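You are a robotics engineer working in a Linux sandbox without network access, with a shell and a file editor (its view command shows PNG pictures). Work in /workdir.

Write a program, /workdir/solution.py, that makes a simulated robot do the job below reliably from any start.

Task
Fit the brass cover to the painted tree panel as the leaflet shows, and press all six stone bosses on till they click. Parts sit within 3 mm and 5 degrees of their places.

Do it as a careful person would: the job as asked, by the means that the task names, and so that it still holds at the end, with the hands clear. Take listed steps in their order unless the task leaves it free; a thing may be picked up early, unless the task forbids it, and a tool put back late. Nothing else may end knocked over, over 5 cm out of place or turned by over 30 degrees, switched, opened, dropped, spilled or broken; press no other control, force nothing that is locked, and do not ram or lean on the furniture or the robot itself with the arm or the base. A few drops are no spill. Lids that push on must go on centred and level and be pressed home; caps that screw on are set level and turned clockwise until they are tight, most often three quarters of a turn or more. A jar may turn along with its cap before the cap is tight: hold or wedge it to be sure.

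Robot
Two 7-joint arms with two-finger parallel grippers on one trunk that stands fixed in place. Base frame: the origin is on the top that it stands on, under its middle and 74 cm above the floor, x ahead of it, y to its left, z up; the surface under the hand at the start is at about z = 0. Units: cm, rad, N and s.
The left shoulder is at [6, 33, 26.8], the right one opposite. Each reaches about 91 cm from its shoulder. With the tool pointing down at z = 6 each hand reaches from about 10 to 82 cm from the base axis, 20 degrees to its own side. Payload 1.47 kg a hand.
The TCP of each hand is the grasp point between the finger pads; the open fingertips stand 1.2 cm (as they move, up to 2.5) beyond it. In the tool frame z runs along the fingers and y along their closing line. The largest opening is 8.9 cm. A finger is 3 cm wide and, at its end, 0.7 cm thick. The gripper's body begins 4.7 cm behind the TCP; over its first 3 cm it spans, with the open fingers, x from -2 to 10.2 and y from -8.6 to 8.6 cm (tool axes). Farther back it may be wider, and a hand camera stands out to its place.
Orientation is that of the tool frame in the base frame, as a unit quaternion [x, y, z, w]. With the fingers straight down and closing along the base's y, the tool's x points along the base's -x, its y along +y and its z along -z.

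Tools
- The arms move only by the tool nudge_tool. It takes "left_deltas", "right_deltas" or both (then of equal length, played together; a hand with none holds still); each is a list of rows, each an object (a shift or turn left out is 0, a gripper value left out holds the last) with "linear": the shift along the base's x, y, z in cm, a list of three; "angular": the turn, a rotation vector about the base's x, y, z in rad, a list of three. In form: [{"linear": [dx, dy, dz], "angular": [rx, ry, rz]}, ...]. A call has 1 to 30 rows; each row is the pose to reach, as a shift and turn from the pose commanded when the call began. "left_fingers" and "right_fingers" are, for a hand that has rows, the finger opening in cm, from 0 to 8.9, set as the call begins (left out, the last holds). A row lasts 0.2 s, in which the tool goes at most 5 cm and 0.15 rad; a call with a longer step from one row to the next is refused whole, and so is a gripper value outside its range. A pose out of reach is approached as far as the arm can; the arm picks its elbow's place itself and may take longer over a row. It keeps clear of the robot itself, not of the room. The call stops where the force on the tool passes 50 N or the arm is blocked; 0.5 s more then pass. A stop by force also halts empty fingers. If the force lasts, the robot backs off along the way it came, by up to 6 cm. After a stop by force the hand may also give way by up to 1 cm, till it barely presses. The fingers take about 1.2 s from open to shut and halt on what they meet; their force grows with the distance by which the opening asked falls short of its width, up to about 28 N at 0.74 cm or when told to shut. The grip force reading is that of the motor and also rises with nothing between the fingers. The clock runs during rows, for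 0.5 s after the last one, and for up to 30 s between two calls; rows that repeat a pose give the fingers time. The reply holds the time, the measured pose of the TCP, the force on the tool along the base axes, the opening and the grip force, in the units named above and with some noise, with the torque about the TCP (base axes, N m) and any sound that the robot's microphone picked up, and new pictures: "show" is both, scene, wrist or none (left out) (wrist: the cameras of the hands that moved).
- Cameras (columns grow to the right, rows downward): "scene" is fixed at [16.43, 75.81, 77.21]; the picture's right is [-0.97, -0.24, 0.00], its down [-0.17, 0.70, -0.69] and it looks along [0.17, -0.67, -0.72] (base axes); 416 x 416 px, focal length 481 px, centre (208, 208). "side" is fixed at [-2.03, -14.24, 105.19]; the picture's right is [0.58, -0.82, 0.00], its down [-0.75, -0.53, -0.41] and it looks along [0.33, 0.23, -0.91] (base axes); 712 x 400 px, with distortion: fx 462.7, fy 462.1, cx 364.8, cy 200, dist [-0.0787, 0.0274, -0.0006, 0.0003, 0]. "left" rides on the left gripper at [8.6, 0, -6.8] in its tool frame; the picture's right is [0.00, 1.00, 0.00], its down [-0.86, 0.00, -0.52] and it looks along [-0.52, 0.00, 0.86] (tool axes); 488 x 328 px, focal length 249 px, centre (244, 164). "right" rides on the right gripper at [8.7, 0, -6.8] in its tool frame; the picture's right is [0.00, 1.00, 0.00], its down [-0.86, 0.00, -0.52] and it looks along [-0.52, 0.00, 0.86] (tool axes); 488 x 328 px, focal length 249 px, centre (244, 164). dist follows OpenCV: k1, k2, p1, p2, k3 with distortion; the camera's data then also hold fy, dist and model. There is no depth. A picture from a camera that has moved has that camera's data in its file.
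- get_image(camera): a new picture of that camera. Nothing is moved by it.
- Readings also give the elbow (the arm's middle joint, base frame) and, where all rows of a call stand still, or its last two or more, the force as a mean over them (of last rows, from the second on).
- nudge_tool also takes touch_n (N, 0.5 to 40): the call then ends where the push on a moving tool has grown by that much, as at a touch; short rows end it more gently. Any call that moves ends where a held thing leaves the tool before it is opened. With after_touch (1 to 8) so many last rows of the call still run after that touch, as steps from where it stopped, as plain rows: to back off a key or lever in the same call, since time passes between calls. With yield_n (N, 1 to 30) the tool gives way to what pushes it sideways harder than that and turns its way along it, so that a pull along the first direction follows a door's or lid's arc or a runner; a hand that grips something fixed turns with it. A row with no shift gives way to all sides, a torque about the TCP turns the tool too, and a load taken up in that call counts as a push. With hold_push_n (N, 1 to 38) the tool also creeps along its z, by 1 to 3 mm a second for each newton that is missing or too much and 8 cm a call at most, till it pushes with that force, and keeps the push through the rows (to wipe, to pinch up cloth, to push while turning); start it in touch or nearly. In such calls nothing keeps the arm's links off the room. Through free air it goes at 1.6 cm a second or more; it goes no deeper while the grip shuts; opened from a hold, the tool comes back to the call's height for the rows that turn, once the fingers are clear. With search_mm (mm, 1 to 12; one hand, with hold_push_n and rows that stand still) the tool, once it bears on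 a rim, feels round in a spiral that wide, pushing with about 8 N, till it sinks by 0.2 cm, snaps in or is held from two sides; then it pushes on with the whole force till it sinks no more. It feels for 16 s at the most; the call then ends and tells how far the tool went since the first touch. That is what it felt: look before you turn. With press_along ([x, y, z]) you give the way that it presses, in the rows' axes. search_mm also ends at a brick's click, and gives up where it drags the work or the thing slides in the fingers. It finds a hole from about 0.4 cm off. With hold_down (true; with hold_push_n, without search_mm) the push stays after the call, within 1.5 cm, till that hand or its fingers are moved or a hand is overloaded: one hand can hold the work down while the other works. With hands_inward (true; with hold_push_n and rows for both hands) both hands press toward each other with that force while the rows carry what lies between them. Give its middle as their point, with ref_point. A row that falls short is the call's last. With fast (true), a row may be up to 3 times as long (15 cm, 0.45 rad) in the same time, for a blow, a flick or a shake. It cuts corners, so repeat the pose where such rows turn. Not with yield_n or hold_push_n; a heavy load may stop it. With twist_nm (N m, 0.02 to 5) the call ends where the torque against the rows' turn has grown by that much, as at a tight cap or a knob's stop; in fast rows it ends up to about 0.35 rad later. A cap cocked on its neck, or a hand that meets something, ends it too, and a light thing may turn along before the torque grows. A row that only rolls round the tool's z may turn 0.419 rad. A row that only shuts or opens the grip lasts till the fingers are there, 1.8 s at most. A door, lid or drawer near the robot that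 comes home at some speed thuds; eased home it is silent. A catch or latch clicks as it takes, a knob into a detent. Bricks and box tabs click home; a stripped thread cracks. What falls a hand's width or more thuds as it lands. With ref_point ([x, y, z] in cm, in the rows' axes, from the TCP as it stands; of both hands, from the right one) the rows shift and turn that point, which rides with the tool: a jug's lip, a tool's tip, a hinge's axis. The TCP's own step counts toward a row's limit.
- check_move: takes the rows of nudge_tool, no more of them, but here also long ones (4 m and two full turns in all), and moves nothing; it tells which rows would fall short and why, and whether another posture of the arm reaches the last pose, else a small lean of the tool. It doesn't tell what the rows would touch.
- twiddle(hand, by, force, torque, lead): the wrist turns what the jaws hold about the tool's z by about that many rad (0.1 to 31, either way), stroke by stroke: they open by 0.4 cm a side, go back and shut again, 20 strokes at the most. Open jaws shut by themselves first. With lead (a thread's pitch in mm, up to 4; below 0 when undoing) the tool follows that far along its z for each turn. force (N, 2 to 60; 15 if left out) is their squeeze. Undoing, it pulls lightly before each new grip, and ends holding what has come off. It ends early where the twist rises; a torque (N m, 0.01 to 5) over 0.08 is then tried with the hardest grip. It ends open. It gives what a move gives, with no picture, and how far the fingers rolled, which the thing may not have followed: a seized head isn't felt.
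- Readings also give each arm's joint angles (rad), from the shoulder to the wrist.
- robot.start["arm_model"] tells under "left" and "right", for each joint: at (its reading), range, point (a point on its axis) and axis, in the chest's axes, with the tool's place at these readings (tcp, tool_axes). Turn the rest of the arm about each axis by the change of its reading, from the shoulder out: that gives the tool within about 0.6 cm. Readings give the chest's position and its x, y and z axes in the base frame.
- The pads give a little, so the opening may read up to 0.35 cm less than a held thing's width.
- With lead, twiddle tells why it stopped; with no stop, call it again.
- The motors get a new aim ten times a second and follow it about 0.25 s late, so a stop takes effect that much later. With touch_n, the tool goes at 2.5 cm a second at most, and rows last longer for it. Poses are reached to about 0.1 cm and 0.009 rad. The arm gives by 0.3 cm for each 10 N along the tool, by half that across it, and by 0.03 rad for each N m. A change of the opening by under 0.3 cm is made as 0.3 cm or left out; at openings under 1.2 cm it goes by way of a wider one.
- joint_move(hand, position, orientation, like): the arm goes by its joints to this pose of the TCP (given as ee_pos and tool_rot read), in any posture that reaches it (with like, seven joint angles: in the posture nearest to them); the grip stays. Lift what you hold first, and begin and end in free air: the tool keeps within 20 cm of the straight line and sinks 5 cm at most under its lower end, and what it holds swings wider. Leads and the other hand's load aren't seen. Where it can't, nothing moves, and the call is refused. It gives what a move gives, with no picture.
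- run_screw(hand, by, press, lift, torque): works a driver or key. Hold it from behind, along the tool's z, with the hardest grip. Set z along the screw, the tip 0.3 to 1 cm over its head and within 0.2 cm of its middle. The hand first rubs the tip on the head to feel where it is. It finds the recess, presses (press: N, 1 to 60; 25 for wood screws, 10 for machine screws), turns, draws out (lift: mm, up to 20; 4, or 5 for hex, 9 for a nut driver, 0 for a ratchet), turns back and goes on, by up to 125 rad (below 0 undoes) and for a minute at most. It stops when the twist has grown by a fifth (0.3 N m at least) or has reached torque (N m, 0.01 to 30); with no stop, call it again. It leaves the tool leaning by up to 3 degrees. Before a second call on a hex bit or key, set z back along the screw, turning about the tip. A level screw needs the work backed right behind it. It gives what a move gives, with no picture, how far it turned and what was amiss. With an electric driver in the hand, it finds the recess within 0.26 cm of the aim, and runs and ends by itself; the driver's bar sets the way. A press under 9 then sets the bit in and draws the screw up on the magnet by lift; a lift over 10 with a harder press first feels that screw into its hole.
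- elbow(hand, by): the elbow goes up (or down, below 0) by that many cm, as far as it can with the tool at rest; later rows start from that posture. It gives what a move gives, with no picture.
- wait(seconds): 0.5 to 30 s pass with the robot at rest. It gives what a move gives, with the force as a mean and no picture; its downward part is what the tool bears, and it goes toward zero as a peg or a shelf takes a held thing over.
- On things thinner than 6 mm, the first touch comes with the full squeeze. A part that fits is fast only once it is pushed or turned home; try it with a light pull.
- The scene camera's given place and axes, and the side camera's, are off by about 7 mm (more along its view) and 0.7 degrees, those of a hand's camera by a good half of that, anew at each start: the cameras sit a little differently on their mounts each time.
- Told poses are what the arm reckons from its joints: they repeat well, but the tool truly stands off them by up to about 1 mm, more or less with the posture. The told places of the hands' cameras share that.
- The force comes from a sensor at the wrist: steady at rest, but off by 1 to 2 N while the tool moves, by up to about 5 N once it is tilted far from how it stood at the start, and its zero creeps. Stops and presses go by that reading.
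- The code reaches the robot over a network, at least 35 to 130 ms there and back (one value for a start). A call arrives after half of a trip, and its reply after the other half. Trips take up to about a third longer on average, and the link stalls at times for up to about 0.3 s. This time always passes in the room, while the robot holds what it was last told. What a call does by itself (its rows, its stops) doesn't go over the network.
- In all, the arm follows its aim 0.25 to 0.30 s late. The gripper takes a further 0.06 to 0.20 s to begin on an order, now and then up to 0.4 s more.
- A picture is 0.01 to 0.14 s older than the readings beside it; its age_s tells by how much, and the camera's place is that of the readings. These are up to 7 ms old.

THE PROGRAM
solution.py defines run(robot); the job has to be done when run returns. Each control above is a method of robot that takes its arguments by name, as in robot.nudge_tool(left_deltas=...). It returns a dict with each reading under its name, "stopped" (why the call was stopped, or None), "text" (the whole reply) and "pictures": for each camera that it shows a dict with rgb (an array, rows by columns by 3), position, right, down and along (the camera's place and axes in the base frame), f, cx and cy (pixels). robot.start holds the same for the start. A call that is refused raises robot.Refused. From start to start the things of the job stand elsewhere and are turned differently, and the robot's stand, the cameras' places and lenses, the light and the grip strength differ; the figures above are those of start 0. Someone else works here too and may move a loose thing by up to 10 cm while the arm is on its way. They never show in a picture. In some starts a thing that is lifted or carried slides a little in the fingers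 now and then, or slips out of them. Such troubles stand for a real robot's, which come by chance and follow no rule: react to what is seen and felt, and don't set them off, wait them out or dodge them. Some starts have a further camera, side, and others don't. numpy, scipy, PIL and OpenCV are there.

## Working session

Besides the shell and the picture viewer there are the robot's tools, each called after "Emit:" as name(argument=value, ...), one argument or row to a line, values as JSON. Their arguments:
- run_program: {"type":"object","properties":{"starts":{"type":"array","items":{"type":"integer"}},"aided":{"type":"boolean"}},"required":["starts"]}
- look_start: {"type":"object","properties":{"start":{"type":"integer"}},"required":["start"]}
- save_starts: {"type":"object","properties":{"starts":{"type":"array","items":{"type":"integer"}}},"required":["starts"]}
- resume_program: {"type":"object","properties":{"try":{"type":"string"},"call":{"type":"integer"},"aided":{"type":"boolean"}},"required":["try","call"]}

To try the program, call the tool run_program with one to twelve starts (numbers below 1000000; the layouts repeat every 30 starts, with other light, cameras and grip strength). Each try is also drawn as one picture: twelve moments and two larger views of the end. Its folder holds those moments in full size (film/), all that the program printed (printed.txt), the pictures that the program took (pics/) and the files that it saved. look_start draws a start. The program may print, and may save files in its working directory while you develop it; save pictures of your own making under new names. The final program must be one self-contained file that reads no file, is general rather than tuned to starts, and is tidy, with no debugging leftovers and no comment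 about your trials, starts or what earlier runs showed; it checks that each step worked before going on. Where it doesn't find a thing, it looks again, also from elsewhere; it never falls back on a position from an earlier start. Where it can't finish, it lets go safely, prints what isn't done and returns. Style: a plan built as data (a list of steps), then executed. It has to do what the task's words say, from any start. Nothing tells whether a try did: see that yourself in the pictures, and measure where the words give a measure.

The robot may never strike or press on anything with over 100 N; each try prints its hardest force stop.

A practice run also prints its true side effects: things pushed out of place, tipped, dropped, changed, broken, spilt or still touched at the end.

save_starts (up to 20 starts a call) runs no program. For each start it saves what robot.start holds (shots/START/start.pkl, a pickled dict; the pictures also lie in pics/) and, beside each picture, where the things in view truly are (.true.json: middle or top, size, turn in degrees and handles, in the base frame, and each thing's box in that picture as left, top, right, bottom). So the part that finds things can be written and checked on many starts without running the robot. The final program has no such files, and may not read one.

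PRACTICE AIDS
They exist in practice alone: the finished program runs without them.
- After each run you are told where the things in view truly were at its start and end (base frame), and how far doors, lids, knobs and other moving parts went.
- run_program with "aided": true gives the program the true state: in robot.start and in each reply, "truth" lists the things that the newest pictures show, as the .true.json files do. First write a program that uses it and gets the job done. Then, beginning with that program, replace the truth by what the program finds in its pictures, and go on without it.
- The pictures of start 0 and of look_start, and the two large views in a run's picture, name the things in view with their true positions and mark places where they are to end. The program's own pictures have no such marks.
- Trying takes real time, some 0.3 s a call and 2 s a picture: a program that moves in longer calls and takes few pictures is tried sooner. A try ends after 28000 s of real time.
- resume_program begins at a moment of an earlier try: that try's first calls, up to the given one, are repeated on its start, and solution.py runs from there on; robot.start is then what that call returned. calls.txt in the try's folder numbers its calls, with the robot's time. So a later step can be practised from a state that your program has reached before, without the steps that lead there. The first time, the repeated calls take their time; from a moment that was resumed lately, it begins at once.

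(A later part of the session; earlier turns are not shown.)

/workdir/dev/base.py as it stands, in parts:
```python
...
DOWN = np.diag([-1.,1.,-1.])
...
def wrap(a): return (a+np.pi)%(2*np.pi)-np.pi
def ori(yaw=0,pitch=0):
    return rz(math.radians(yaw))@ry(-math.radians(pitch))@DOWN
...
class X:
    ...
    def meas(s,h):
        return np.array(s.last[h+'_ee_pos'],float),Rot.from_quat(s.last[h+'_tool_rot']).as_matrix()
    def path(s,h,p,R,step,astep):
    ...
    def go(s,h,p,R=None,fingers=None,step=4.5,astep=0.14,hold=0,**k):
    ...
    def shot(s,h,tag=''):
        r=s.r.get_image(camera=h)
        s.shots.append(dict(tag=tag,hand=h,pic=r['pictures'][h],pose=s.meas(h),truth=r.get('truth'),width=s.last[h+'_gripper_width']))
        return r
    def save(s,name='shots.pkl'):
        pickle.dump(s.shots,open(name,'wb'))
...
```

View /workdir/v.png

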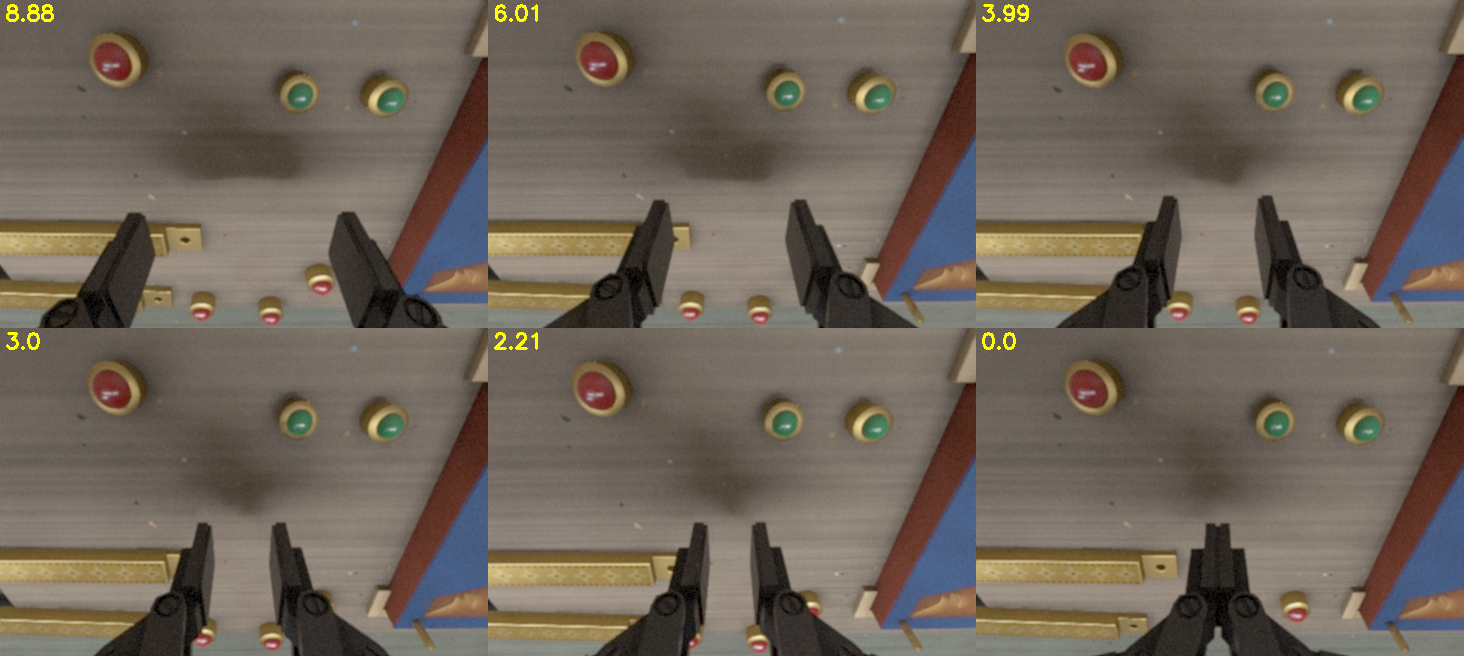

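```bash
cd /workdir; cat > dev/cal0.py <<'E'
import pickle,cv2,numpy as np,sys
from scipy.spatial.transform import Rotation as Rot
from scipy.optimize import least_squares
from scipy.ndimage import map_coordinates
class View:
    def __init__(s,pic):
        s.rgb=pic['rgb'].astype(np.float32); s.f=pic['f']; s.c=np.array([pic['cx']-.5,pic['cy']-.5])
        s.R0=Rot.from_matrix(np.column_stack([pic['right'],pic['down'],pic['along']])).as_matrix(); s.p0=np.array(pic['position'],float)
        s.mount(np.zeros(6))
    def mount(s,m):
        s.R=s.R0@Rot.from_rotvec(m[:3]).as_matrix(); s.p=s.p0+s.R0@m[3:6]
    def proj(s,P):
        q=(np.asarray(P)-s.p)@s.R; return s.f*q[...,:2]/q[...,2:]+s.c
    def ray(s,uv):
        uv=np.asarray(uv,float); d=np.concatenate([(uv-s.c)/s.f,np.ones(uv.shape[:-1]+(1,))],-1); return d@s.R.T
    def onz(s,uv,z):
        d=s.ray(uv); return s.p+d*((z-s.p[2])/d[...,2:])
def corners(pp,L=20.2,W=16.2):
    c,s_=np.cos(pp[2]),np.sin(pp[2])
    q=np.array([[1,1],[-1,1],[-1,-1],[1,-1]])*[L/2,W/2]
    return np.column_stack([q@np.array([[c,s_],[-s_,c]])+pp[:2],np.full(4,pp[3])])
def measure(v,C,reach):
    out=[]
    sm=cv2.GaussianBlur(v.rgb,(0,0),0.7)
    blue=sm[...,2]-sm[...,0]
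    for k in range(4):
        a,b=C[k],C[(k+1)%4]
        P=a+(b-a)*np.linspace(.03,.97,60)[:,None]
        uv=v.proj(P); d=uv[-1]-uv[0]; d/=np.linalg.norm(d); n=np.array([d[1],-d[0]])
        if n@(uv[30]-v.proj(C.mean(0)))<0: n=-n
        ts=np.arange(-reach-3,reach+3.01,.25)
        Q=uv[:,None]+ts[None,:,None]*n
        ok=(Q[...,0].min(1)>1)&(Q[...,0].max(1)<486)&(Q[...,1].min(1)>1)&(Q[...,1].max(1)<326)
        pr=sum(map_coordinates(blue,[(Q+j*d)[...,1],(Q+j*d)[...,0]],order=1) for j in(-1,0,1))/3
        mx=map_coordinates(sm.max(2),[Q[...,1],Q[...,0]],order=1)
        for i in np.where(ok)[0]:
            g=pr[i,:-24]-pr[i,24:]; j=g.argmax(); hi,lo=pr[i,j],pr[i,j+24]
            if hi<12 or lo>-3: continue
            t=ts[j]+.25*(np.clip((pr[i,j:j+25]-lo)/(hi-lo),0,1).sum()-.5)
            out.append((k,*(uv[i]+t*n),*n))
    return np.array(out)
def resid(v,C,m):
    uv=v.proj(C); k=m[:,0].astype(int); a=uv[k]; d=uv[(k+1)%4]-a; d/=np.linalg.norm(d,axis=1)[:,None]
    n=np.column_stack([d[:,1],-d[:,0]]); n*=np.sign((n*m[:,3:5]).sum(1))[:,None]
    return ((m[:,1:3]-a)*n).sum(1)
def calib(V,pp,free=(),verbose=True):
    x=np.r_[np.zeros(6),pp,0,0,0,0]
    idx=list(range(10))+list(free)
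    for reach in (9,3,2):
        for v in V: v.mount(x)
        M=[measure(v,corners(x[6:10]),reach) for v in V]
        def f(y):
            z=x.copy(); z[idx]=y; C=corners(z[6:10],20.2+z[11],16.2+z[12]); r=[]
            for v,m in zip(V,M): v.mount(z); v.f=248.6+z[13]; r.append(resid(v,C,m)-z[10])
            return np.concatenate(r)
        s=least_squares(f,x[idx],loss='soft_l1',f_scale=.3); x[idx]=s.x
    r=f(s.x)
    if verbose:
        print('mount',np.round(np.degrees(x[:3]),2),np.round(x[3:6],3),'panel',np.round(x[6:10],3),'extra',np.round(x[10:],3),'med',np.median(abs(r)).round(3))
    return x,M
if __name__=='__main__':
    S=pickle.load(open(sys.argv[1],'rb'))
    for h in('right','left'):
        V=[View(s['pic']) for s in S if s['tag']=='cal' and s['hand']==h]
        for free in ((10,11,12),(10,13),(10,),()):
            x,M=calib(V,[35.9,-10,0,3.2],free)
        C=corners(x[6:10])
        for v,m in zip(V,M):
            r=resid(v,C,m)
            # own 6-dof pose per view
            def g(y):
                CC=(C-C.mean(0))@Rot.from_rotvec(y[:3]).as_matrix().T+C.mean(0)+y[3:]
                return resid(v,CC,m)
            y=least_squares(g,np.zeros(6),loss='soft_l1',f_scale=.3).x
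            print('  ',[ (int((m[:,0]==k).sum()),np.median(r[m[:,0]==k]).round(2).item()) for k in range(4)],np.round(np.degrees(y[:3]),2),np.round(y[3:],3),np.median(abs(g(y))).round(3))
E
python3 dev/cal0.py runs/004_start10/shots.pkl
```

```text
mount [ 0.42  0.07 -0.37] [-0.143  0.061 -0.787] panel [ 3.5929e+01 -9.8870e+00  3.0000e-03  3.7150e+00] extra [-0.656  0.4    0.35   0.   ] med 0.155
mount [ 0.36  0.09 -0.41] [-0.15   0.031 -0.164] panel [ 3.5928e+01 -9.8880e+00  4.0000e-03  3.6930e+00] extra [ 0.05   0.     0.    -2.765] med 0.151
mount [ 0.33  0.09 -0.41] [-0.151  0.018 -0.391] panel [ 3.5929e+01 -9.8870e+00  4.0000e-03  3.6710e+00] extra [-0.057  0.     0.     0.   ] med 0.153
mount [ 0.32  0.1  -0.41] [-0.152  0.011 -0.403] panel [ 3.5929e+01 -9.8870e+00  4.0000e-03  3.6670e+00] extra [0. 0. 0. 0.] med 0.154
   [(60, -0.02), (56, -0.15), (56, -0.09), (56, -0.22)] [-0.01 -0.12  0.05] [-0.014 -0.017 -0.049] 0.091
   [(59, 0.08), (50, 0.22), (56, 0.05), (49, -0.25)] [-0.02 -0.13 -0.05] [-0.033  0.002 -0.002] 0.071
   [(60, -0.32), (56, -0.01), (56, 0.04), (60, 0.29)] [ 0.25  0.06 -0.03] [ 0.025 -0.016  0.022] 0.077
   [(58, -0.13), (56, 0.21), (58, 0.16), (60, -0.01)] [-0.31  0.04  0.01] [-0.     0.001  0.013] 0.086
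   [(59, 0.12), (54, 0.02), (59, -0.14), (55, 0.14)] [-0.11 -0.14 -0.03] [-0.006  0.016  0.008] 0.082
   [(57, -0.0), (55, 0.11), (60, 0.16), (60, 0.34)] [-0.18  0.03  0.03] [ 0.02  -0.012  0.04 ] 0.06
   [(56, 0.12), (56, -0.17), (60, -0.38), (56, -0.03)] [0.11 0.09 0.15] [ 0.012  0.03  -0.031] 0.113
   [(58, 0.15), (55, 0.09), (58, -0.07), (54, -0.1)] [ 0.01  0.2  -0.  ] [ 0.005  0.01  -0.006] 0.09
mount [-0.14  0.04  0.53] [ 0.163 -0.085 -1.455] panel [ 3.5959e+01 -9.7880e+00 -5.0000e-03  3.4960e+00] extra [-0.676  0.388  0.339  0.   ] med 0.128
mount [-0.21  0.06  0.51] [ 0.151 -0.118 -0.809] panel [ 3.5958e+01 -9.7890e+00 -5.0000e-03  3.4790e+00] extra [ 0.01   0.     0.    -3.045] med 0.144
mount [-0.25  0.06  0.51] [ 0.153 -0.139 -1.065] panel [ 3.596e+01 -9.789e+00 -5.000e-03  3.454e+00] extra [-0.096  0.     0.     0.   ] med 0.131
mount [-0.28  0.05  0.54] [ 0.157 -0.153 -1.088] panel [ 3.596e+01 -9.789e+00 -5.000e-03  3.447e+00] extra [0. 0. 0. 0.] med 0.133
   [(57, 0.03), (57, -0.07), (60, -0.12), (56, -0.03)] [-0.01  0.08  0.02] [ 0.005  0.014 -0.017] 0.099
   [(55, 0.06), (45, 0.07), (59, -0.03), (46, -0.1)] [ 0.45 -0.04  0.06] [-0.012 -0.017 -0.008] 0.117
   [(57, 0.01), (56, 0.16), (60, 0.05), (60, 0.53)] [-0.27  0.02  0.05] [ 0.043 -0.021  0.066] 0.104
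   [(58, 0.05), (58, 0.24), (58, -0.06), (60, -0.09)] [-0.3   0.05 -0.01] [-0.008  0.02   0.009] 0.102
   [(57, 0.0), (54, -0.09), (58, 0.08), (54, 0.03)] [0.38 0.07 0.02] [ 0.007 -0.023 -0.011] 0.109
   [(60, 0.03), (55, 0.13), (57, 0.06), (60, 0.42)] [ 0.19  0.09 -0.06] [0.026 0.002 0.043] 0.087
   [(60, -0.09), (57, -0.06), (57, -0.1), (58, -0.3)] [-0.02  0.09 -0.05] [-0.011 -0.024 -0.055] 0.106
```

```bash
cd /workdir; python3 - <<'E'
import pickle,cv2,numpy as np
out=[]
for s,cam in ((17,'side'),(17,'scene'),(5,'side'),(12,'scene'),(10,'scene'),(29,'side')):
    p=pickle.load(open(f'shots/{s}/start.pkl','rb'))['pictures'][cam]
    k=3.0
    xs=np.arange(95,-25,-1/k); ys=np.arange(75,-100,-1/k)
    Y,Xg=np.meshgrid(ys,xs); P=np.stack([Xg,Y,0*Y],-1)
    q=(P-p['position'])@np.column_stack([p['right'],p['down'],p['along']])
    n=q[...,:2]/q[...,2:]; r2=(n**2).sum(-1,keepdims=True)
    if 'dist' in p: n=n*(1+p['dist'][0]*r2+p['dist'][1]*r2*r2)
    uv=(n*p['f']+[p['cx'],p['cy']]).astype(np.float32)
    im=cv2.remap(p['rgb'][:,:,::-1].copy(),uv[...,0],uv[...,1],cv2.INTER_LINEAR)
    for y in range(-80,80,20): cv2.line(im,(int((75-y)*k),0),(int((75-y)*k),8),(0,255,255)); cv2.putText(im,str(y),(int((75-y)*k)-8,20),0,.4,(0,255,255))
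    for x in range(-20,90,20): cv2.line(im,(0,int((95-x)*k)),(8,int((95-x)*k)),(0,255,255)); cv2.putText(im,str(x),(10,int((95-x)*k)+4),0,.4,(0,255,255))
    out.append(im)
cv2.imwrite('v.png',np.vstack([np.hstack(out[:3]),np.hstack(out[3:])]))
E
```

```text
(no output)
```

View /workdir/v.png

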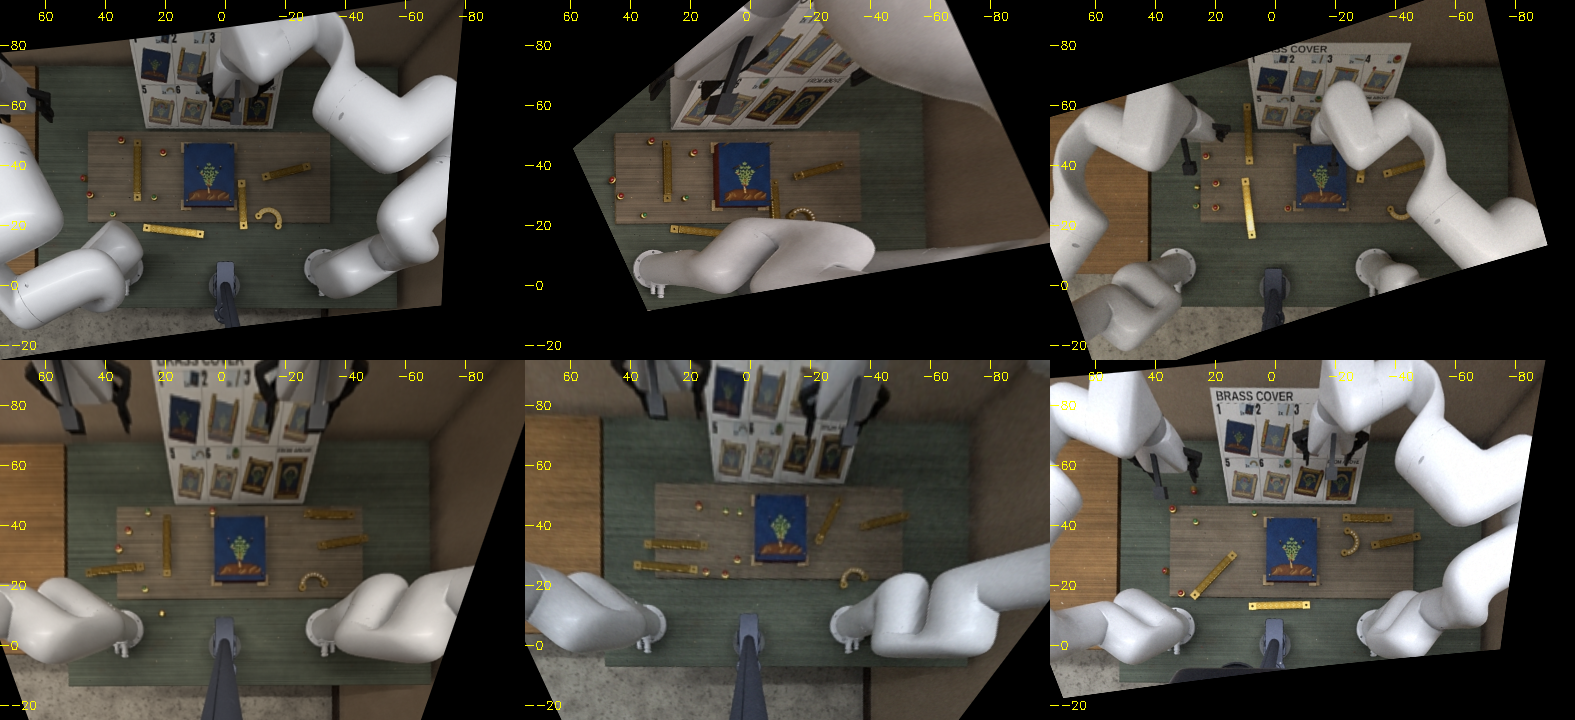

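```bash
cd /workdir
cat > dev/kin.py <<'E'
def spin(axis, angle):
    """Rotation matrices about one axis for an array of angles."""
    k = np.cross(np.eye(3), axis / np.linalg.norm(axis))
    return np.eye(3) + np.sin(angle)[:, None, None] * k + (1 - np.cos(angle))[:, None, None] * (k @ k)

class Arm:
    def __init__(self, start, hand):
        model = start["arm_model"][hand]
        chest, axes = np.array(start["chest position"]), np.array(start["chest axes"])
        self.at, self.range = np.array(model["at"]), np.array(model["range"])
        self.points = np.array(model["point"]) @ axes + chest
        self.axes = np.array(model["axis"]) @ axes
        self.tcp = np.array(model["tcp"]) @ axes + chest
        self.tool = Rot.from_matrix((np.array(model["tool_axes"]) @ axes).T).as_matrix()
        self.shoulder = self.points[0]
        self.sense = np.sign(self.axes[0, 2])

    def forward(self, q):
        R, t = np.tile(np.eye(3), (len(q), 1, 1)), np.zeros((len(q), 3))
        points, axes = [], []
        for j in range(7):
            points.append(R @ self.points[j] + t)
            axes.append(R @ self.axes[j])
            R = R @ spin(self.axes[j], q[:, j] - self.at[j])
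            t = points[-1] - R @ self.points[j]
        return R @ self.tcp + t, R @ self.tool, np.stack(points, 1), np.stack(axes, 1)

    def inverse(self, p, R, seed=None):
        if seed is None:
            wrist = p - 22 * R[:, :, 2] - self.shoulder
            bearing = np.arctan2(wrist[:, 1], wrist[:, 0])
            M = R @ DOWN
            yaw = np.arctan2(M[:, 1, 0] - M[:, 0, 1], M[:, 0, 0] + M[:, 1, 1])
            seed = np.tile([0, 0, 0, 2.1, 0, 1.1, 0], (len(p), 1))
            seed[:, 0] = self.sense * bearing
            seed[:, 6] = -self.sense * wrap(yaw - bearing - np.pi)
        q = seed.copy()
        for step in range(45):
            tcp, tool, points, axes = self.forward(q)
            miss = np.hstack([p - tcp, 25 * Rot.from_matrix(R @ tool.transpose(0, 2, 1)).as_rotvec()])
            J = np.concatenate([np.cross(axes, tcp[:, None] - points), 25 * axes], 2)
            pull = -q * [0, 0, 0.3, 0, 0.15, 0, 0] * (step < 35)
            rest = miss - np.einsum("nj,njk->nk", pull, J)
            dq = pull + (J @ np.linalg.solve(J.transpose(0, 2, 1) @ J + 2 * np.eye(6), rest[..., None]))[..., 0]
            dq /= np.maximum(1, np.abs(dq).max(1, keepdims=True) / 0.4)
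            q = np.clip(q + dq, self.range[:, 0] + 0.1, self.range[:, 1] - 0.1)
        return q, np.linalg.norm(miss, axis=1) < 0.1
E
cat dev/base.py dev/kin.py > solution.py; cat >> solution.py <<'E'
def run(robot):
    t=time.time()
    x=X(robot)
    arms={h:Arm(robot.start,h) for h in ('left','right')}
    def jm(h,p,R):
        p=np.array(p,float)
        q,ok=arms[h].inverse(p[None],R[None])
        t0=x.last['time']
        try:
            x.last=robot.joint_move(hand=h,position=p.tolist(),orientation=Rot.from_matrix(R).as_quat().tolist(),like=q[0].tolist())
        except robot.Refused as e:
            print('REFUSED',e); return
        m=x.meas(h)
        print('jm',h,np.round(p,1),ok,'dt %.1f'%(x.last['time']-t0),'err',np.round(m[0]-p,2),np.round(Rot.from_matrix(m[1]@R.T).as_rotvec(),3),'q',np.round(q[0],2),'dq',np.round(x.last[h+'_joint angles']-q[0],2),x.last['stopped'] or '')
    def look(h,target,dist,yaw=0,pitch=0,tag=''):
        R=ori(yaw,pitch)
        cam=np.array(target)-R@np.array([-0.516,0,0.856])*dist
        jm(h,cam-R@np.array([8.6,0,-6.8]),R); x.shot(h,tag)
    P=np.array([35.9,-10,3.2])
    jm('left',[32,40,30],ori(180)); print(x.last['text'][-400:])
    for h,sg in (('right',-1),('left',1)):
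        jm(h,[32,-10-sg*-15,25],ori(sg*90))
        for yaw,pitch,d in ((90,0,20),(90,-31,19),(90,-20,30),(90,-10,42),(135,0,22),(180,0,20),(180,-20,22),(180,-20,36),(225,0,22),(270,0,21),(270,-20,32)):
            look(h,P,d,sg*yaw,pitch,'cal')
        if h=='right':
            jm(h,[32,-45,30],ori(160))
    h='left'
    look(h,[27,-3.1,4.5],15.5,90,15,'pin')
    look(h,[27,-16.9,4.5],15.5,-90,15,'pin')
    look(h,[37.8,-6.25,4.5],15.5,180,15,'pin')
    jm(h,[31,-10,10],ori(180))
    for tgt in ([31,-10,4],[27,-3.1,6],[37.8,-6.25,6]):
        x.go(h,[tgt[0],tgt[1],9.5],ori(180),fingers=0,hold=8)
        x.go(h,tgt,ori(180),step=0.2,touch_n=2)
        x.last=robot.wait(seconds=0.5); print('TOUCH',x.meas(h)[0],x.last[h+'_wrist_force'])
        x.go(h,[tgt[0],tgt[1],9.5],ori(180))
    x.go(h,[36,10,9.5],ori(180))
    x.go(h,[36,10,2],ori(180),step=0.25,touch_n=2)
    x.last=robot.wait(seconds=0.5); print('TOUCH',x.meas(h)[0],x.last[h+'_wrist_force'])
    x.go(h,[36,10,9.5],ori(180))
    print(robot.check_move(left_deltas=[{'linear':[-20,15,0]},{'linear':[-30,23,-5]}]))
    x.save()
    print('real',time.time()-t)
E
```

```text
(no output)
```

Emit:
run_program(
  starts=[10],
)

```text
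start 10: the program ran to its end; ended at 98 s after 72 calls; force stops 0; side effects: none; picture: runs/005_start10/film.png
truly, at the start (base frame, cm): long brass strip middle [24.0, 26.4, 1.8], turned 86.0 degrees; long brass strip middle [31.2, 23.1, 1.8], turned -91.0 degrees; short brass strip middle [39.1, -25.6, 1.8], turned -27.0 degrees; short brass strip middle [39.2, -43.6, 1.8], turned 104.0 degrees; brass arch middle [21.4, -33.2, 1.8], turned -70.0 degrees; red stone boss middle [43.4, 15.8, 2.2], turned -26.0 degrees; red stone boss middle [26.5, 3.6, 2.2], turned 62.0 degrees; red stone boss middle [21.8, 7.4, 2.2], turned 45.0 degrees; red stone boss middle [22.6, 13.6, 2.2], turned 101.0 degrees; green stone boss middle [41.7, 2.8, 2.2], turned 34.0 degrees; green stone boss middle [41.9, 7.2, 2.2], turned 116.0 degrees; painted tree panel middle [35.9, -10.0, 3.5], turned -90.0 degrees; brass cover leaflet middle [61.9, -10.0, 13.3], turned -90.0 degrees; brass cover work board middle [35.9, -10.0, 1.0], turned -90.0 degrees
truly, at the end (base frame, cm): long brass strip middle [24.0, 26.4, 1.8], turned 86.0 degrees; long brass strip middle [31.2, 23.1, 1.8], turned -91.0 degrees; short brass strip middle [39.1, -25.6, 1.8], turned -27.0 degrees; short brass strip middle [39.2, -43.6, 1.8], turned 104.0 degrees; brass arch middle [21.4, -33.2, 1.8], turned -70.0 degrees; red stone boss middle [43.4, 15.8, 2.2], turned -26.0 degrees; red stone boss middle [26.5, 3.6, 2.2], turned 62.0 degrees; red stone boss middle [21.8, 7.4, 2.2], turned 45.0 degrees; red stone boss middle [22.6, 13.6, 2.2], turned 101.0 degrees; green stone boss middle [41.7, 2.8, 2.2], turned 34.0 degrees; green stone boss middle [41.9, 7.2, 2.2], turned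 116.0 degrees; painted tree panel middle [35.9, -10.0, 3.5], turned -90.0 degrees; brass cover work board middle [35.9, -10.0, 1.0], turned -90.0 degrees; brass cover leaflet middle [61.9, -10.0, 13.3], turned -90.0 degrees
0.01  0.06  0.01] [ 0.006 -0.     0.   ] q [1.019, 0.271, 0.028, 2.107, -0.014, 0.768, 1.054] F [0.0, -0.1, 0.1] w 0.0 
go left [27.  -3.1  9.5] err [ 0.03  0.   -0.05] [-0.002  0.002  0.   ] q [1.007, 0.045, 0.037, 2.416, 0.0, 0.681, 1.042] F [0.2, -0.4, 0.1] w 0.0 
go left [27.  -3.1  6. ] err [ 0.02 -0.04  2.13] [-0.002  0.002  0.   ] q [1.004, 0.077, 0.038, 2.424, -0.002, 0.641, 1.044] F [0.1, 0.0, 0.6] w 0.0 stopped in row 9 (left hand): the force on the tool changed by as much as was asked; the commanded pose now lies on the row's line, as far along as the tool got
TOUCH [27.02 -3.14  8.13] [0.1, -0.2, 0.3]
go left [27.  -3.1  9.5] err [-0.06  0.04 -0.08] [-0.002 -0.008  0.   ] q [1.005, 0.04, 0.042, 2.423, -0.01, 0.675, 1.054] F [0.1, -0.4, 0.1] w 0.0 
go left [37.8  -6.25  9.5 ] err [ 0.05 -0.03  0.05] [ 0.004  0.006 -0.002] q [0.897, 0.297, -0.009, 2.068, 0.005, 0.782, 0.883] F [0.0, -0.3, 0.0] w 0.0 
go left [37.8  -6.25  6.  ] err [ 0.08 -0.07  2.12] [ 0.004  0.006 -0.002] q [0.895, 0.325, -0.007, 2.077, 0.005, 0.747, 0.883] F [0.0, -0.3, 0.5] w 0.0 stopped in row 10 (left hand): the force on the tool changed by as much as was asked; the commanded pose now lies on the row's line, as far along as the tool got
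TOUCH [37.89 -6.33  8.12] [-0.1, -0.3, 0.4]
go left [37.8  -6.25  9.5 ] err [-0.06  0.08  0.  ] [ 0.002 -0.004 -0.002] q [0.899, 0.29, -0.009, 2.082, -0.003, 0.77, 0.892] F [0.1, -0.3, 0.1] w 0.0 
go left [36.  10.   9.5] err [ 0.03 -0.15 -0.03] [-0.008 -0.004  0.006] q [0.745, -0.077, -0.091, 2.557, -0.005, 0.653, 0.665] F [0.0, -0.4, 0.1] w 0.0 
go left [36 10  2] err [-0.01  0.01  1.63] [0.002 0.004 0.006] q [0.738, 0.096, -0.082, 2.581, 0.019, 0.469, 0.646] F [0.2, -0.5, 0.6] w 0.0 stopped in row 25 (left hand): the force on the tool changed by as much as was asked; the commanded pose now lies on the row's line, as far along as the tool got
TOUCH [35.98 10.02  3.63] [0.1, -0.5, 0.4]
go left [36.  10.   9.5] err [ 0.03 -0.02  0.03] [ 0.     0.    -0.004] q [0.731, -0.077, -0.079, 2.553, -0.01, 0.663, 0.656] F [0.1, -0.5, 0.2] w 0.0 
{'stopped': None, 'text': 'left hand would fall short: row 1, 2 (row 1: joint 2, 4 at its end (1 is at the shoulder); short by 1.4 cm and 0.0 rad; no clear posture reaches the last pose from here)', 'left hand would fall short': 'row 1, 2 (row 1: joint 2, 4 at its end (1 is at the shoulder); short by 1.4 cm and 0.0 rad; no clear posture reaches the last pose from here)', 'pictures': {}}
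real 82.89014220237732
```

```bash
cd /workdir; grep -E '^jm|REF|TOUCH' runs/005_start10/printed.txt | cut -c1-200; python3 dev/cal0.py runs/005_start10/shots.pkl | grep mount;  python3 - <<'E'
import pickle,cv2,numpy as np
S=pickle.load(open('runs/005_start10/shots.pkl','rb'))
ims=[]
for s in S:
  if s['tag']=='pin':
    im=s['pic']['rgb'][:,:,::-1]
    im=(255*(im/255.)**0.6).astype(np.uint8)
    ims.append(cv2.resize(im[134:194,214:274],None,fx=6,fy=6,interpolation=cv2.INTER_CUBIC))
cv2.imwrite('v.png',np.hstack(ims))
E
```

```text
jm left [32. 40. 30.] [ True] dt 3.5 err [-0.01  0.    0.02] [-0.002  0.004  0.002] q [-0.26 -0.73  0.    2.45 -0.    1.42 -0.26] dq [ 0.01  0.   -0.01 -0.   -0.    0.    0.01] 
jm right [ 32. -25.  25.] [ True] dt 2.2 err [-0.01 -0.02 -0.05] [-0.     0.003 -0.003] q [ 0.3  -0.72 -0.    2.59  0.    1.27 -1.27] dq [-0.  0.  0. -0.  0.  0. -0.] 
jm right [35.9 -8.3 13.5] [ True] dt 1.6 err [-0.02  0.06 -0.03] [ 0.    -0.003  0.003] q [ 0.69 -0.14 -0.    2.48  0.    0.8  -0.88] dq [-0.04  0.    0.04  0.    0.   -0.   -0.  ] 
jm right [ 35.9 -13.8  11.9] [ True] dt 2.1 err [-0.04  0.   -0.03] [ 0.001 -0.002  0.001] q [ 0.51 -0.28 -0.14  2.75  0.84  0.64 -1.89] dq [ 0.01 -0.   -0.    0.    0.   -0.   -0.  ] 
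jm right [ 35.9 -10.   23.3] [ True] dt 1.7 err [0.03 0.01 0.04] [ 0.002 -0.004  0.001] q [ 0.61 -0.45 -0.09  2.52  0.33  0.91 -1.24] dq [-0. -0.  0.  0.  0. -0. -0.] 
jm right [35.9 -2.2 34.2] [ True] dt 1.6 err [-0.01 -0.01  0.05] [ 0.002 -0.004 -0.002] q [ 0.76 -0.27 -0.02  2.03  0.13  1.27 -0.87] dq [-0.02 -0.    0.02  0.    0.01 -0.   -0.01] 
jm right [37.8 -8.1 15.2] [ True] dt 1.7 err [-0.02  0.02 -0.06] [-0.002 -0.001  0.   ] q [ 0.66 -0.11 -0.    2.4   0.    0.86 -0.12] dq [-0.07  0.    0.07 -0.    0.01 -0.   -0.01] 
jm right [ 37.6 -10.   13.5] [ True] dt 1.9 err [0.   0.   0.01] [ 0.002  0.002 -0.   ] q [ 0.63 -0.13 -0.    2.47  0.    0.8   0.63] dq [-0.1  -0.    0.1   0.    0.02 -0.   -0.02] 
jm right [ 34.4 -10.   15.4] [ True] dt 1.4 err [-0.02 -0.03  0.02] [ 0.002 -0.005  0.002] q [ 0.65 -0.41  0.12  2.75 -0.36  0.57  1.05] dq [-0.03 -0.01  0.03  0.01  0.01 -0.01 -0.01] 
jm right [ 37.1 -10.   29.2] [ True] dt 1.4 err [-0.04  0.02  0.05] [ 0.003 -0.003 -0.004] q [ 0.67 -0.52  0.08  2.43 -0.23  0.98  0.84] dq [ 0.01 -0.   -0.01  0.   -0.01 -0.    0.01] 
jm right [ 37.8 -11.9  15.2] [ True] dt 1.5 err [ 0.03  0.01 -0.  ] [ 0.002  0.006 -0.003] q [ 0.58 -0.19 -0.    2.48  0.    0.85  1.37] dq [-0.04  0.    0.04 -0.    0.02  0.   -0.01] 
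jm right [ 35.9 -12.2  14.4] [ True] dt 1.9 err [ 0.03 -0.   -0.05] [ 0.  0. -0.] q [ 0.61 -0.23 -0.    2.55  0.    0.83  2.18] dq [-0.06  0.    0.06 -0.    0.02 -0.   -0.02] 
jm right [ 35.9 -10.4  25.3] [ True] dt 1.7 err [0.   0.   0.07] [ 0.005 -0.005  0.004] q [ 0.78 -0.14  0.01  2.11 -0.24  1.43  2.43] dq [-0.06 -0.01  0.05  0.01  0.01 -0.01 -0.01] 
jm right [ 32. -45.  30.] [ True] dt 3.7 err [-0.03 -0.01 -0.04] [-0.    -0.002 -0.003] q [-0.43 -0.67 -0.    2.42  0.    1.39 -0.08] dq [-0. -0.  0.  0.  0. -0.  0.] 
jm left [32.  5. 25.] [ True] dt 2.3 err [-0.02 -0.05  0.01] [0.001 0.001 0.003] q [ 0.82 -0.31  0.    2.29 -0.    1.16 -0.75] dq [ 0.01  0.   -0.01 -0.   -0.    0.    0.  ] 
jm left [ 35.9 -11.7  13.5] [ True] dt 2.4 err [ 0.01  0.09 -0.07] [ 0.003 -0.     0.003] q [ 0.98  0.32 -0.    1.9  -0.    0.92 -0.59] dq [-0.  0.  0.  0.  0. -0.  0.] 
jm left [35.9 -6.2 11.9] [ True] dt 2.9 err [ 0.03  0.01 -0.02] [-0.    -0.    -0.001] q [ 0.82  0.08  0.06  2.4   1.    0.4  -1.59] dq [-0.04  0.    0.04 -0.   -0.   -0.    0.  ] 
jm left [ 35.9 -10.   23.3] [ True] dt 1.7 err [-0.04 -0.01  0.01] [-0.002 -0.001  0.   ] q [ 0.89 -0.   -0.    2.12  0.31  0.77 -0.88] dq [-0.09 -0.    0.09  0.    0.   -0.    0.  ] 
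jm left [ 35.9 -17.8  34.2] [ True] dt 2.6 err [0.03 0.04 0.  ] [ 0.002  0.003 -0.002] q [ 0.99  0.27  0.01  1.42  0.09  1.31 -0.58] dq [-0.02  0.    0.02 -0.   -0.01  0.    0.01] 
jm left [ 37.8 -11.9  15.2] [ True] dt 1.8 err [-0.04 -0.01 -0.08] [ 0.004 -0.002 -0.   ] q [ 0.95  0.34 -0.    1.82 -0.    0.98  0.17] dq [-0.    0.    0.01 -0.   -0.01 -0.    0.01] 
jm left [ 37.6 -10.   13.5] [ True] dt 1.8 err [ 0.    0.01 -0.04] [-0.    -0.002  0.   ] q [ 0.94  0.31 -0.    1.92 -0.    0.91  0.94] dq [ 0. -0. -0.  0. -0. -0.  0.] 
jm left [ 34.4 -10.   15.4] [ True] dt 1.5 err [-0.02  0.08  0.01] [-0.    -0.001  0.   ] q [ 1.13  0.14 -0.04  2.15 -0.46  0.73  1.41] dq [ 0.   -0.   -0.01  0.    0.    0.   -0.  ] 
jm left [ 37.1 -10.   29.2] [ True] dt 1.5 err [0.02 0.   0.04] [-0.006 -0.001 -0.001] q [ 1.07  0.04 -0.01  1.88 -0.35  1.07  1.21] dq [ 0.02 -0.   -0.02  0.01  0.   -0.01 -0.  ] 
jm left [37.8 -8.1 15.2] [ True] dt 1.6 err [ 0.04  0.07 -0.  ] [-0.003  0.001  0.   ] q [ 0.91  0.24 -0.    1.96 -0.    0.94  1.7 ] dq [-0. -0. -0.  0.  0. -0. -0.] 
jm left [35.9 -7.8 14.4] [ True] dt 1.8 err [-0.04  0.04  0.05] [-0.001  0.001 -0.001] q [ 0.94  0.21 -0.    2.03 -0.    0.9   2.51] dq [-0.01 -0.    0.01  0.   -0.   -0.    0.  ] 
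jm left [35.9 -9.6 25.3] [ True] dt 1.8 err [0.01 0.06 0.06] [-0.001 -0.001 -0.002] q [ 1.06  0.42 -0.03  1.39 -0.16  1.63  2.62] dq [-0.03 -0.01  0.04  0.   -0.01 -0.    0.01] 
jm left [27.  -4.2 10.9] [ True] dt 4.3 err [ 0.06  0.04 -0.  ] [0.002 0.003 0.   ] q [ 1.12  0.2  -0.01  2.14 -0.13  1.05 -0.38] dq [-0.02 -0.    0.02 -0.   -0.    0.    0.  ] 
jm left [ 27.  -15.8  10.9] [ True] dt 4.2 err [ 0.06  0.05 -0.  ] [-0.002  0.003  0.002] q [1.1  0.23 0.05 2.2  0.21 0.48 2.54] dq [ 0.   -0.   -0.    0.    0.01 -0.   -0.01] 
jm left [38.9 -6.3 10.9] [ True] dt 3.0 err [0.01 0.07 0.01] [-0.002 -0.003  0.   ] q [0.76 0.41 0.04 1.83 0.19 1.09 0.69] dq [-0.02 -0.    0.02  0.01 -0.01 -0.01  0.01] 
jm left [ 31. -10.  10.] [ True] dt 1.4 err [ 0.03  0.09 -0.02] [ 0.002 -0.     0.   ] q [ 1.04  0.26 -0.    2.11 -0.    0.77  1.04] dq [-0.02  0.    0.02 -0.   -0.01  0.    0.01] 
TOUCH [ 31.01 -10.06   6.03] [-0.3, 0.1, 1.3]
TOUCH [27.02 -3.14  8.13] [0.1, -0.2, 0.3]
TOUCH [37.89 -6.33  8.12] [-0.1, -0.3, 0.4]
TOUCH [35.98 10.02  3.63] [0.1, -0.5, 0.4]
mount [ 0.2  -0.07 -0.42] [-0.077 -0.047 -0.382] panel [ 3.5927e+01 -9.8990e+00  4.0000e-03  3.6850e+00] extra [-0.064 -0.008 -0.006  0.   ] med 0.146
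mount [ 0.2  -0.07 -0.41] [-0.078 -0.048 -0.346] panel [ 3.5927e+01 -9.8990e+00  4.0000e-03  3.6900e+00] extra [ 0.067  0.     0.    -0.917] med 0.144
mount [ 0.2  -0.07 -0.42] [-0.077 -0.047 -0.388] panel [ 3.5928e+01 -9.8990e+00  4.0000e-03  3.6860e+00] extra [-0.077  0.     0.     0.   ] med 0.145
mount [ 0.19 -0.07 -0.42] [-0.078 -0.051 -0.399] panel [ 3.5928e+01 -9.8990e+00  4.0000e-03  3.6800e+00] extra [0. 0. 0. 0.] med 0.148
mount [-0.48  0.29  0.28] [ 0.044 -0.253 -0.755] panel [35.954 -9.796 -0.     3.374] extra [ 0.544 -0.314 -0.274  0.   ] med 0.176
mount [-0.47  0.29  0.27] [ 0.047 -0.247 -0.956] panel [35.953 -9.796  0.     3.42 ] extra [ 0.136  0.     0.    -1.279] med 0.183
mount [-0.46  0.28  0.29] [ 0.046 -0.245 -1.018] panel [35.953 -9.796 -0.     3.415] extra [-0.062  0.     0.     0.   ] med 0.189
mount [-0.46  0.29  0.29] [ 0.045 -0.247 -1.029] panel [35.953 -9.796 -0.     3.411] extra [0. 0. 0. 0.] med 0.19
```

View /workdir/v.png

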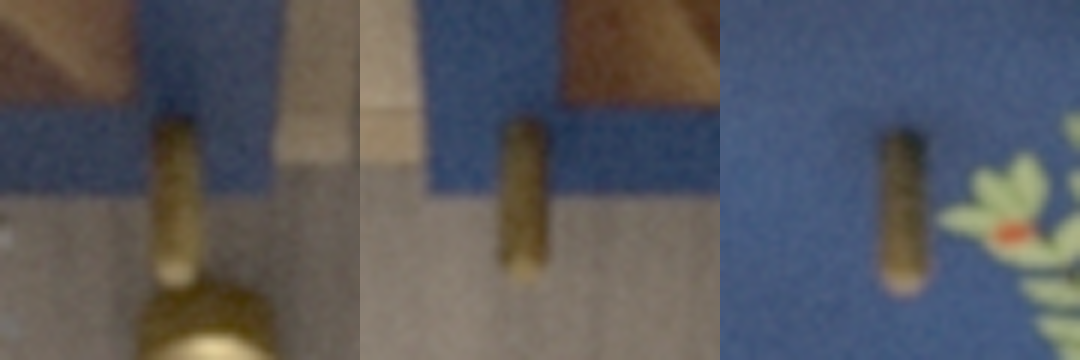

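```bash
cd /workdir
cat > dev/cal1.py <<'E'
import sys; sys.path.insert(0,'dev')
from cal0 import *
exec(open('dev/base.py').read()); exec(open('dev/kin.py').read())
np.set_printoptions(suppress=True,linewidth=160)
st=pickle.load(open('shots/10/start.pkl','rb'))
S=pickle.load(open('runs/005_start10/shots.pkl','rb'))
for h in('right','left'):
    SS=[s for s in S if s['tag'] in('cal',) and s['hand']==h]
    V=[View(s['pic']) for s in SS]
    arm=Arm(st,h); q,ok=arm.inverse(np.array([s['pose'][0] for s in SS]),np.array([s['pose'][1] for s in SS]))
    _,_,pts,axs=arm.forward(q)
    x,M=calib(V,[35.9,-10,0,3.6],())
    x0=np.r_[x[:10],np.zeros(14)]
    names=['bias','tx','ty','k1','f','cx','cy']+['q%d'%i for i in range(1,8)]
    def f(z):
        C=corners(z[6:10]); C=(C-C.mean(0))@Rot.from_rotvec([z[11],z[12],0]).as_matrix().T+C.mean(0); r=[]
        for i,(v,m) in enumerate(zip(V,M)):
            v.mount(z); v.f=248.6+z[14]; v.c=np.array([243.5+z[15],163.5+z[16]])
            w=z[17:24,None]*axs[i]
            v.p=v.p+np.cross(w,v.p-pts[i]).sum(0); v.R=Rot.from_rotvec(w.sum(0)).as_matrix()@v.R
            m=m.copy(); n=(m[:,1:3]-v.c)/v.f; m[:,1:3]=v.c+v.f*n*(1-z[13]*(n**2).sum(1,keepdims=True))
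            r.append(resid(v,C,m)-z[10])
        return np.concatenate(r)
    for fr in ([],['tx','ty'],['tx','ty','k1'],['tx','ty','k1','f','bias'],['tx','ty','cx','cy','f','k1','bias'],['q2','q3','q4','q5','q6'],['q2','q3','q4','q5','q6','k1','f','bias']):
        idx=list(range(10))+[10+names.index(n) for n in fr]
        def g(y): z=x0.copy(); z[idx]=y; return f(z)
        s=least_squares(g,x0[idx],loss='soft_l1',f_scale=.3,x_scale='jac')
        print(h,fr,'cost %.1f med %.3f'%(s.cost,np.median(abs(s.fun))),np.round(np.degrees(s.x[:3]),2),np.round(s.x[3:10],3),np.round(s.x[10:],4))
E
python3 dev/cal1.py | grep -v ^mount
```

```text
right [] cost 90.0 med 0.148 [ 0.19 -0.07 -0.42] [-0.078 -0.051 -0.399 35.928 -9.899  0.004  3.68 ] []
right ['tx', 'ty'] cost 88.3 med 0.150 [ 0.18 -0.07 -0.46] [-0.079 -0.058 -0.399 35.935 -9.9    0.005  3.677] [0.0011 0.0016]
right ['tx', 'ty', 'k1'] cost 88.0 med 0.152 [ 0.17 -0.07 -0.47] [-0.08  -0.061 -0.38  35.936 -9.9    0.005  3.675] [ 0.0011  0.0017 -0.0035]
right ['tx', 'ty', 'k1', 'f', 'bias'] cost 85.9 med 0.151 [ 0.18 -0.07 -0.46] [-0.08  -0.059 -0.283 35.936 -9.9    0.005  3.688] [ 0.0012  0.0018 -0.0073 -1.3061  0.092 ]
right ['tx', 'ty', 'cx', 'cy', 'f', 'k1', 'bias'] cost 85.9 med 0.153 [ 0.2  -0.08 -0.46] [-0.079 -0.058 -0.279 35.936 -9.901  0.004  3.689] [ 0.0013  0.0018 -0.036  -0.1032 -1.402  -0.0071  0.1059]
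right ['q2', 'q3', 'q4', 'q5', 'q6'] cost 86.6 med 0.143 [ 0.21 -0.08 -0.3 ] [-0.081 -0.025 -0.429 35.895 -9.863  0.003  3.744] [-0.001   0.0012  0.0001  0.0005  0.0006]
right ['q2', 'q3', 'q4', 'q5', 'q6', 'k1', 'f', 'bias'] cost 83.9 med 0.138 [ 0.22 -0.08 -0.31] [-0.08  -0.015 -0.335 35.885 -9.875  0.003  3.776] [-0.0018  0.0011  0.0007  0.0004  0.0006 -0.0066 -1.1152  0.0243]
left [] cost 99.5 med 0.190 [-0.46  0.29  0.29] [ 0.045 -0.247 -1.029 35.953 -9.796 -0.     3.411] []
left ['tx', 'ty'] cost 97.6 med 0.193 [-0.47  0.28  0.22] [ 0.048 -0.248 -1.032 35.959 -9.799  0.001  3.412] [0.0017 0.0014]
left ['tx', 'ty', 'k1'] cost 97.5 med 0.193 [-0.47  0.28  0.22] [ 0.048 -0.249 -1.024 35.96  -9.799  0.001  3.412] [ 0.0017  0.0014 -0.0017]
left ['tx', 'ty', 'k1', 'f', 'bias'] cost 95.4 med 0.186 [-0.48  0.28  0.21] [ 0.049 -0.251 -0.908 35.961 -9.799  0.001  3.424] [ 0.0017  0.0019 -0.0054 -1.678   0.1559]
left ['tx', 'ty', 'cx', 'cy', 'f', 'k1', 'bias'] cost 93.7 med 0.179 [-0.2   0.3   0.22] [ 0.046 -0.239 -0.873 35.962 -9.798  0.001  3.435] [ 0.0014  0.0017  0.0236 -1.2454 -2.6535 -0.0026  0.3005]
left ['q2', 'q3', 'q4', 'q5', 'q6'] cost 96.7 med 0.183 [-0.49  0.26  0.31] [ 0.057 -0.283 -0.99  36.091 -9.701  0.002  3.465] [-0.0034 -0.0029  0.0021  0.0001 -0.0006]
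left ['q2', 'q3', 'q4', 'q5', 'q6', 'k1', 'f', 'bias'] cost 94.5 med 0.182 [-0.51  0.27  0.3 ] [ 0.056 -0.288 -0.857 36.08  -9.698  0.002  3.503] [-0.0046 -0.0028  0.0028  0.     -0.0006 -0.0062 -1.7924  0.1902]
```

```bash
cd /workdir; python3 - <<'E'
import pickle,cv2,numpy as np
ims=[]
P=[pickle.load(open(f'shots/{s}/start.pkl','rb'))['pictures'][h]['rgb'] for s in range(30) for h in('left','right')]
st=[]
for i,p in enumerate(P):
    f=p.astype(np.float32); g=cv2.GaussianBlur(f,(0,0),1.5)
    L=np.log(g+4); u=L[...,0]-L[...,1]; v=L[...,1]-L[...,2]
    top=(slice(0,90),slice(150,340))
    st.append((i,np.median(f[top]),np.median(u[top]),np.median(v[top]),np.median(abs(f-g)[top])))
st=np.array(st); print(np.round(np.percentile(st[:,1:],[0,10,50,90,100],axis=0),2))
S=pickle.load(open('runs/004_start10/shots.pkl','rb'))
pick=[P[5],P[int(st[:,1].argmin())],P[int(st[:,4].argmax())],S[-3]['pic']['rgb'],S[-8]['pic']['rgb'],S[16]['pic']['rgb']]
rows=[]
for p in pick:
    g=cv2.GaussianBlur(p.astype(np.float32),(0,0),0.8); L=np.log(g+6); u=L[...,0]-L[...,1]; v=L[...,1]-L[...,2]
    cm=lambda a,lo,hi: cv2.applyColorMap((np.clip((a-lo)/(hi-lo),0,1)*255).astype(np.uint8),cv2.COLORMAP_TURBO)
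    rows.append(np.hstack([p[:,:,::-1],cm(u,-.5,.7),cm(v,-.2,1.0)]))
cv2.imwrite('v.png',cv2.resize(np.vstack(rows),None,fx=.85,fy=.85,interpolation=cv2.INTER_AREA))
E
```

```text
[[ 4.90e+01 -2.90e-01 -3.90e-01  6.60e-01]
 [ 6.29e+01 -1.40e-01  5.00e-02  1.18e+00]
 [ 8.05e+01  8.00e-02  1.40e-01  1.67e+00]
 [ 1.05e+02  1.30e-01  2.00e-01  2.39e+00]
 [ 1.15e+02  1.70e-01  2.30e-01  2.74e+00]]
```

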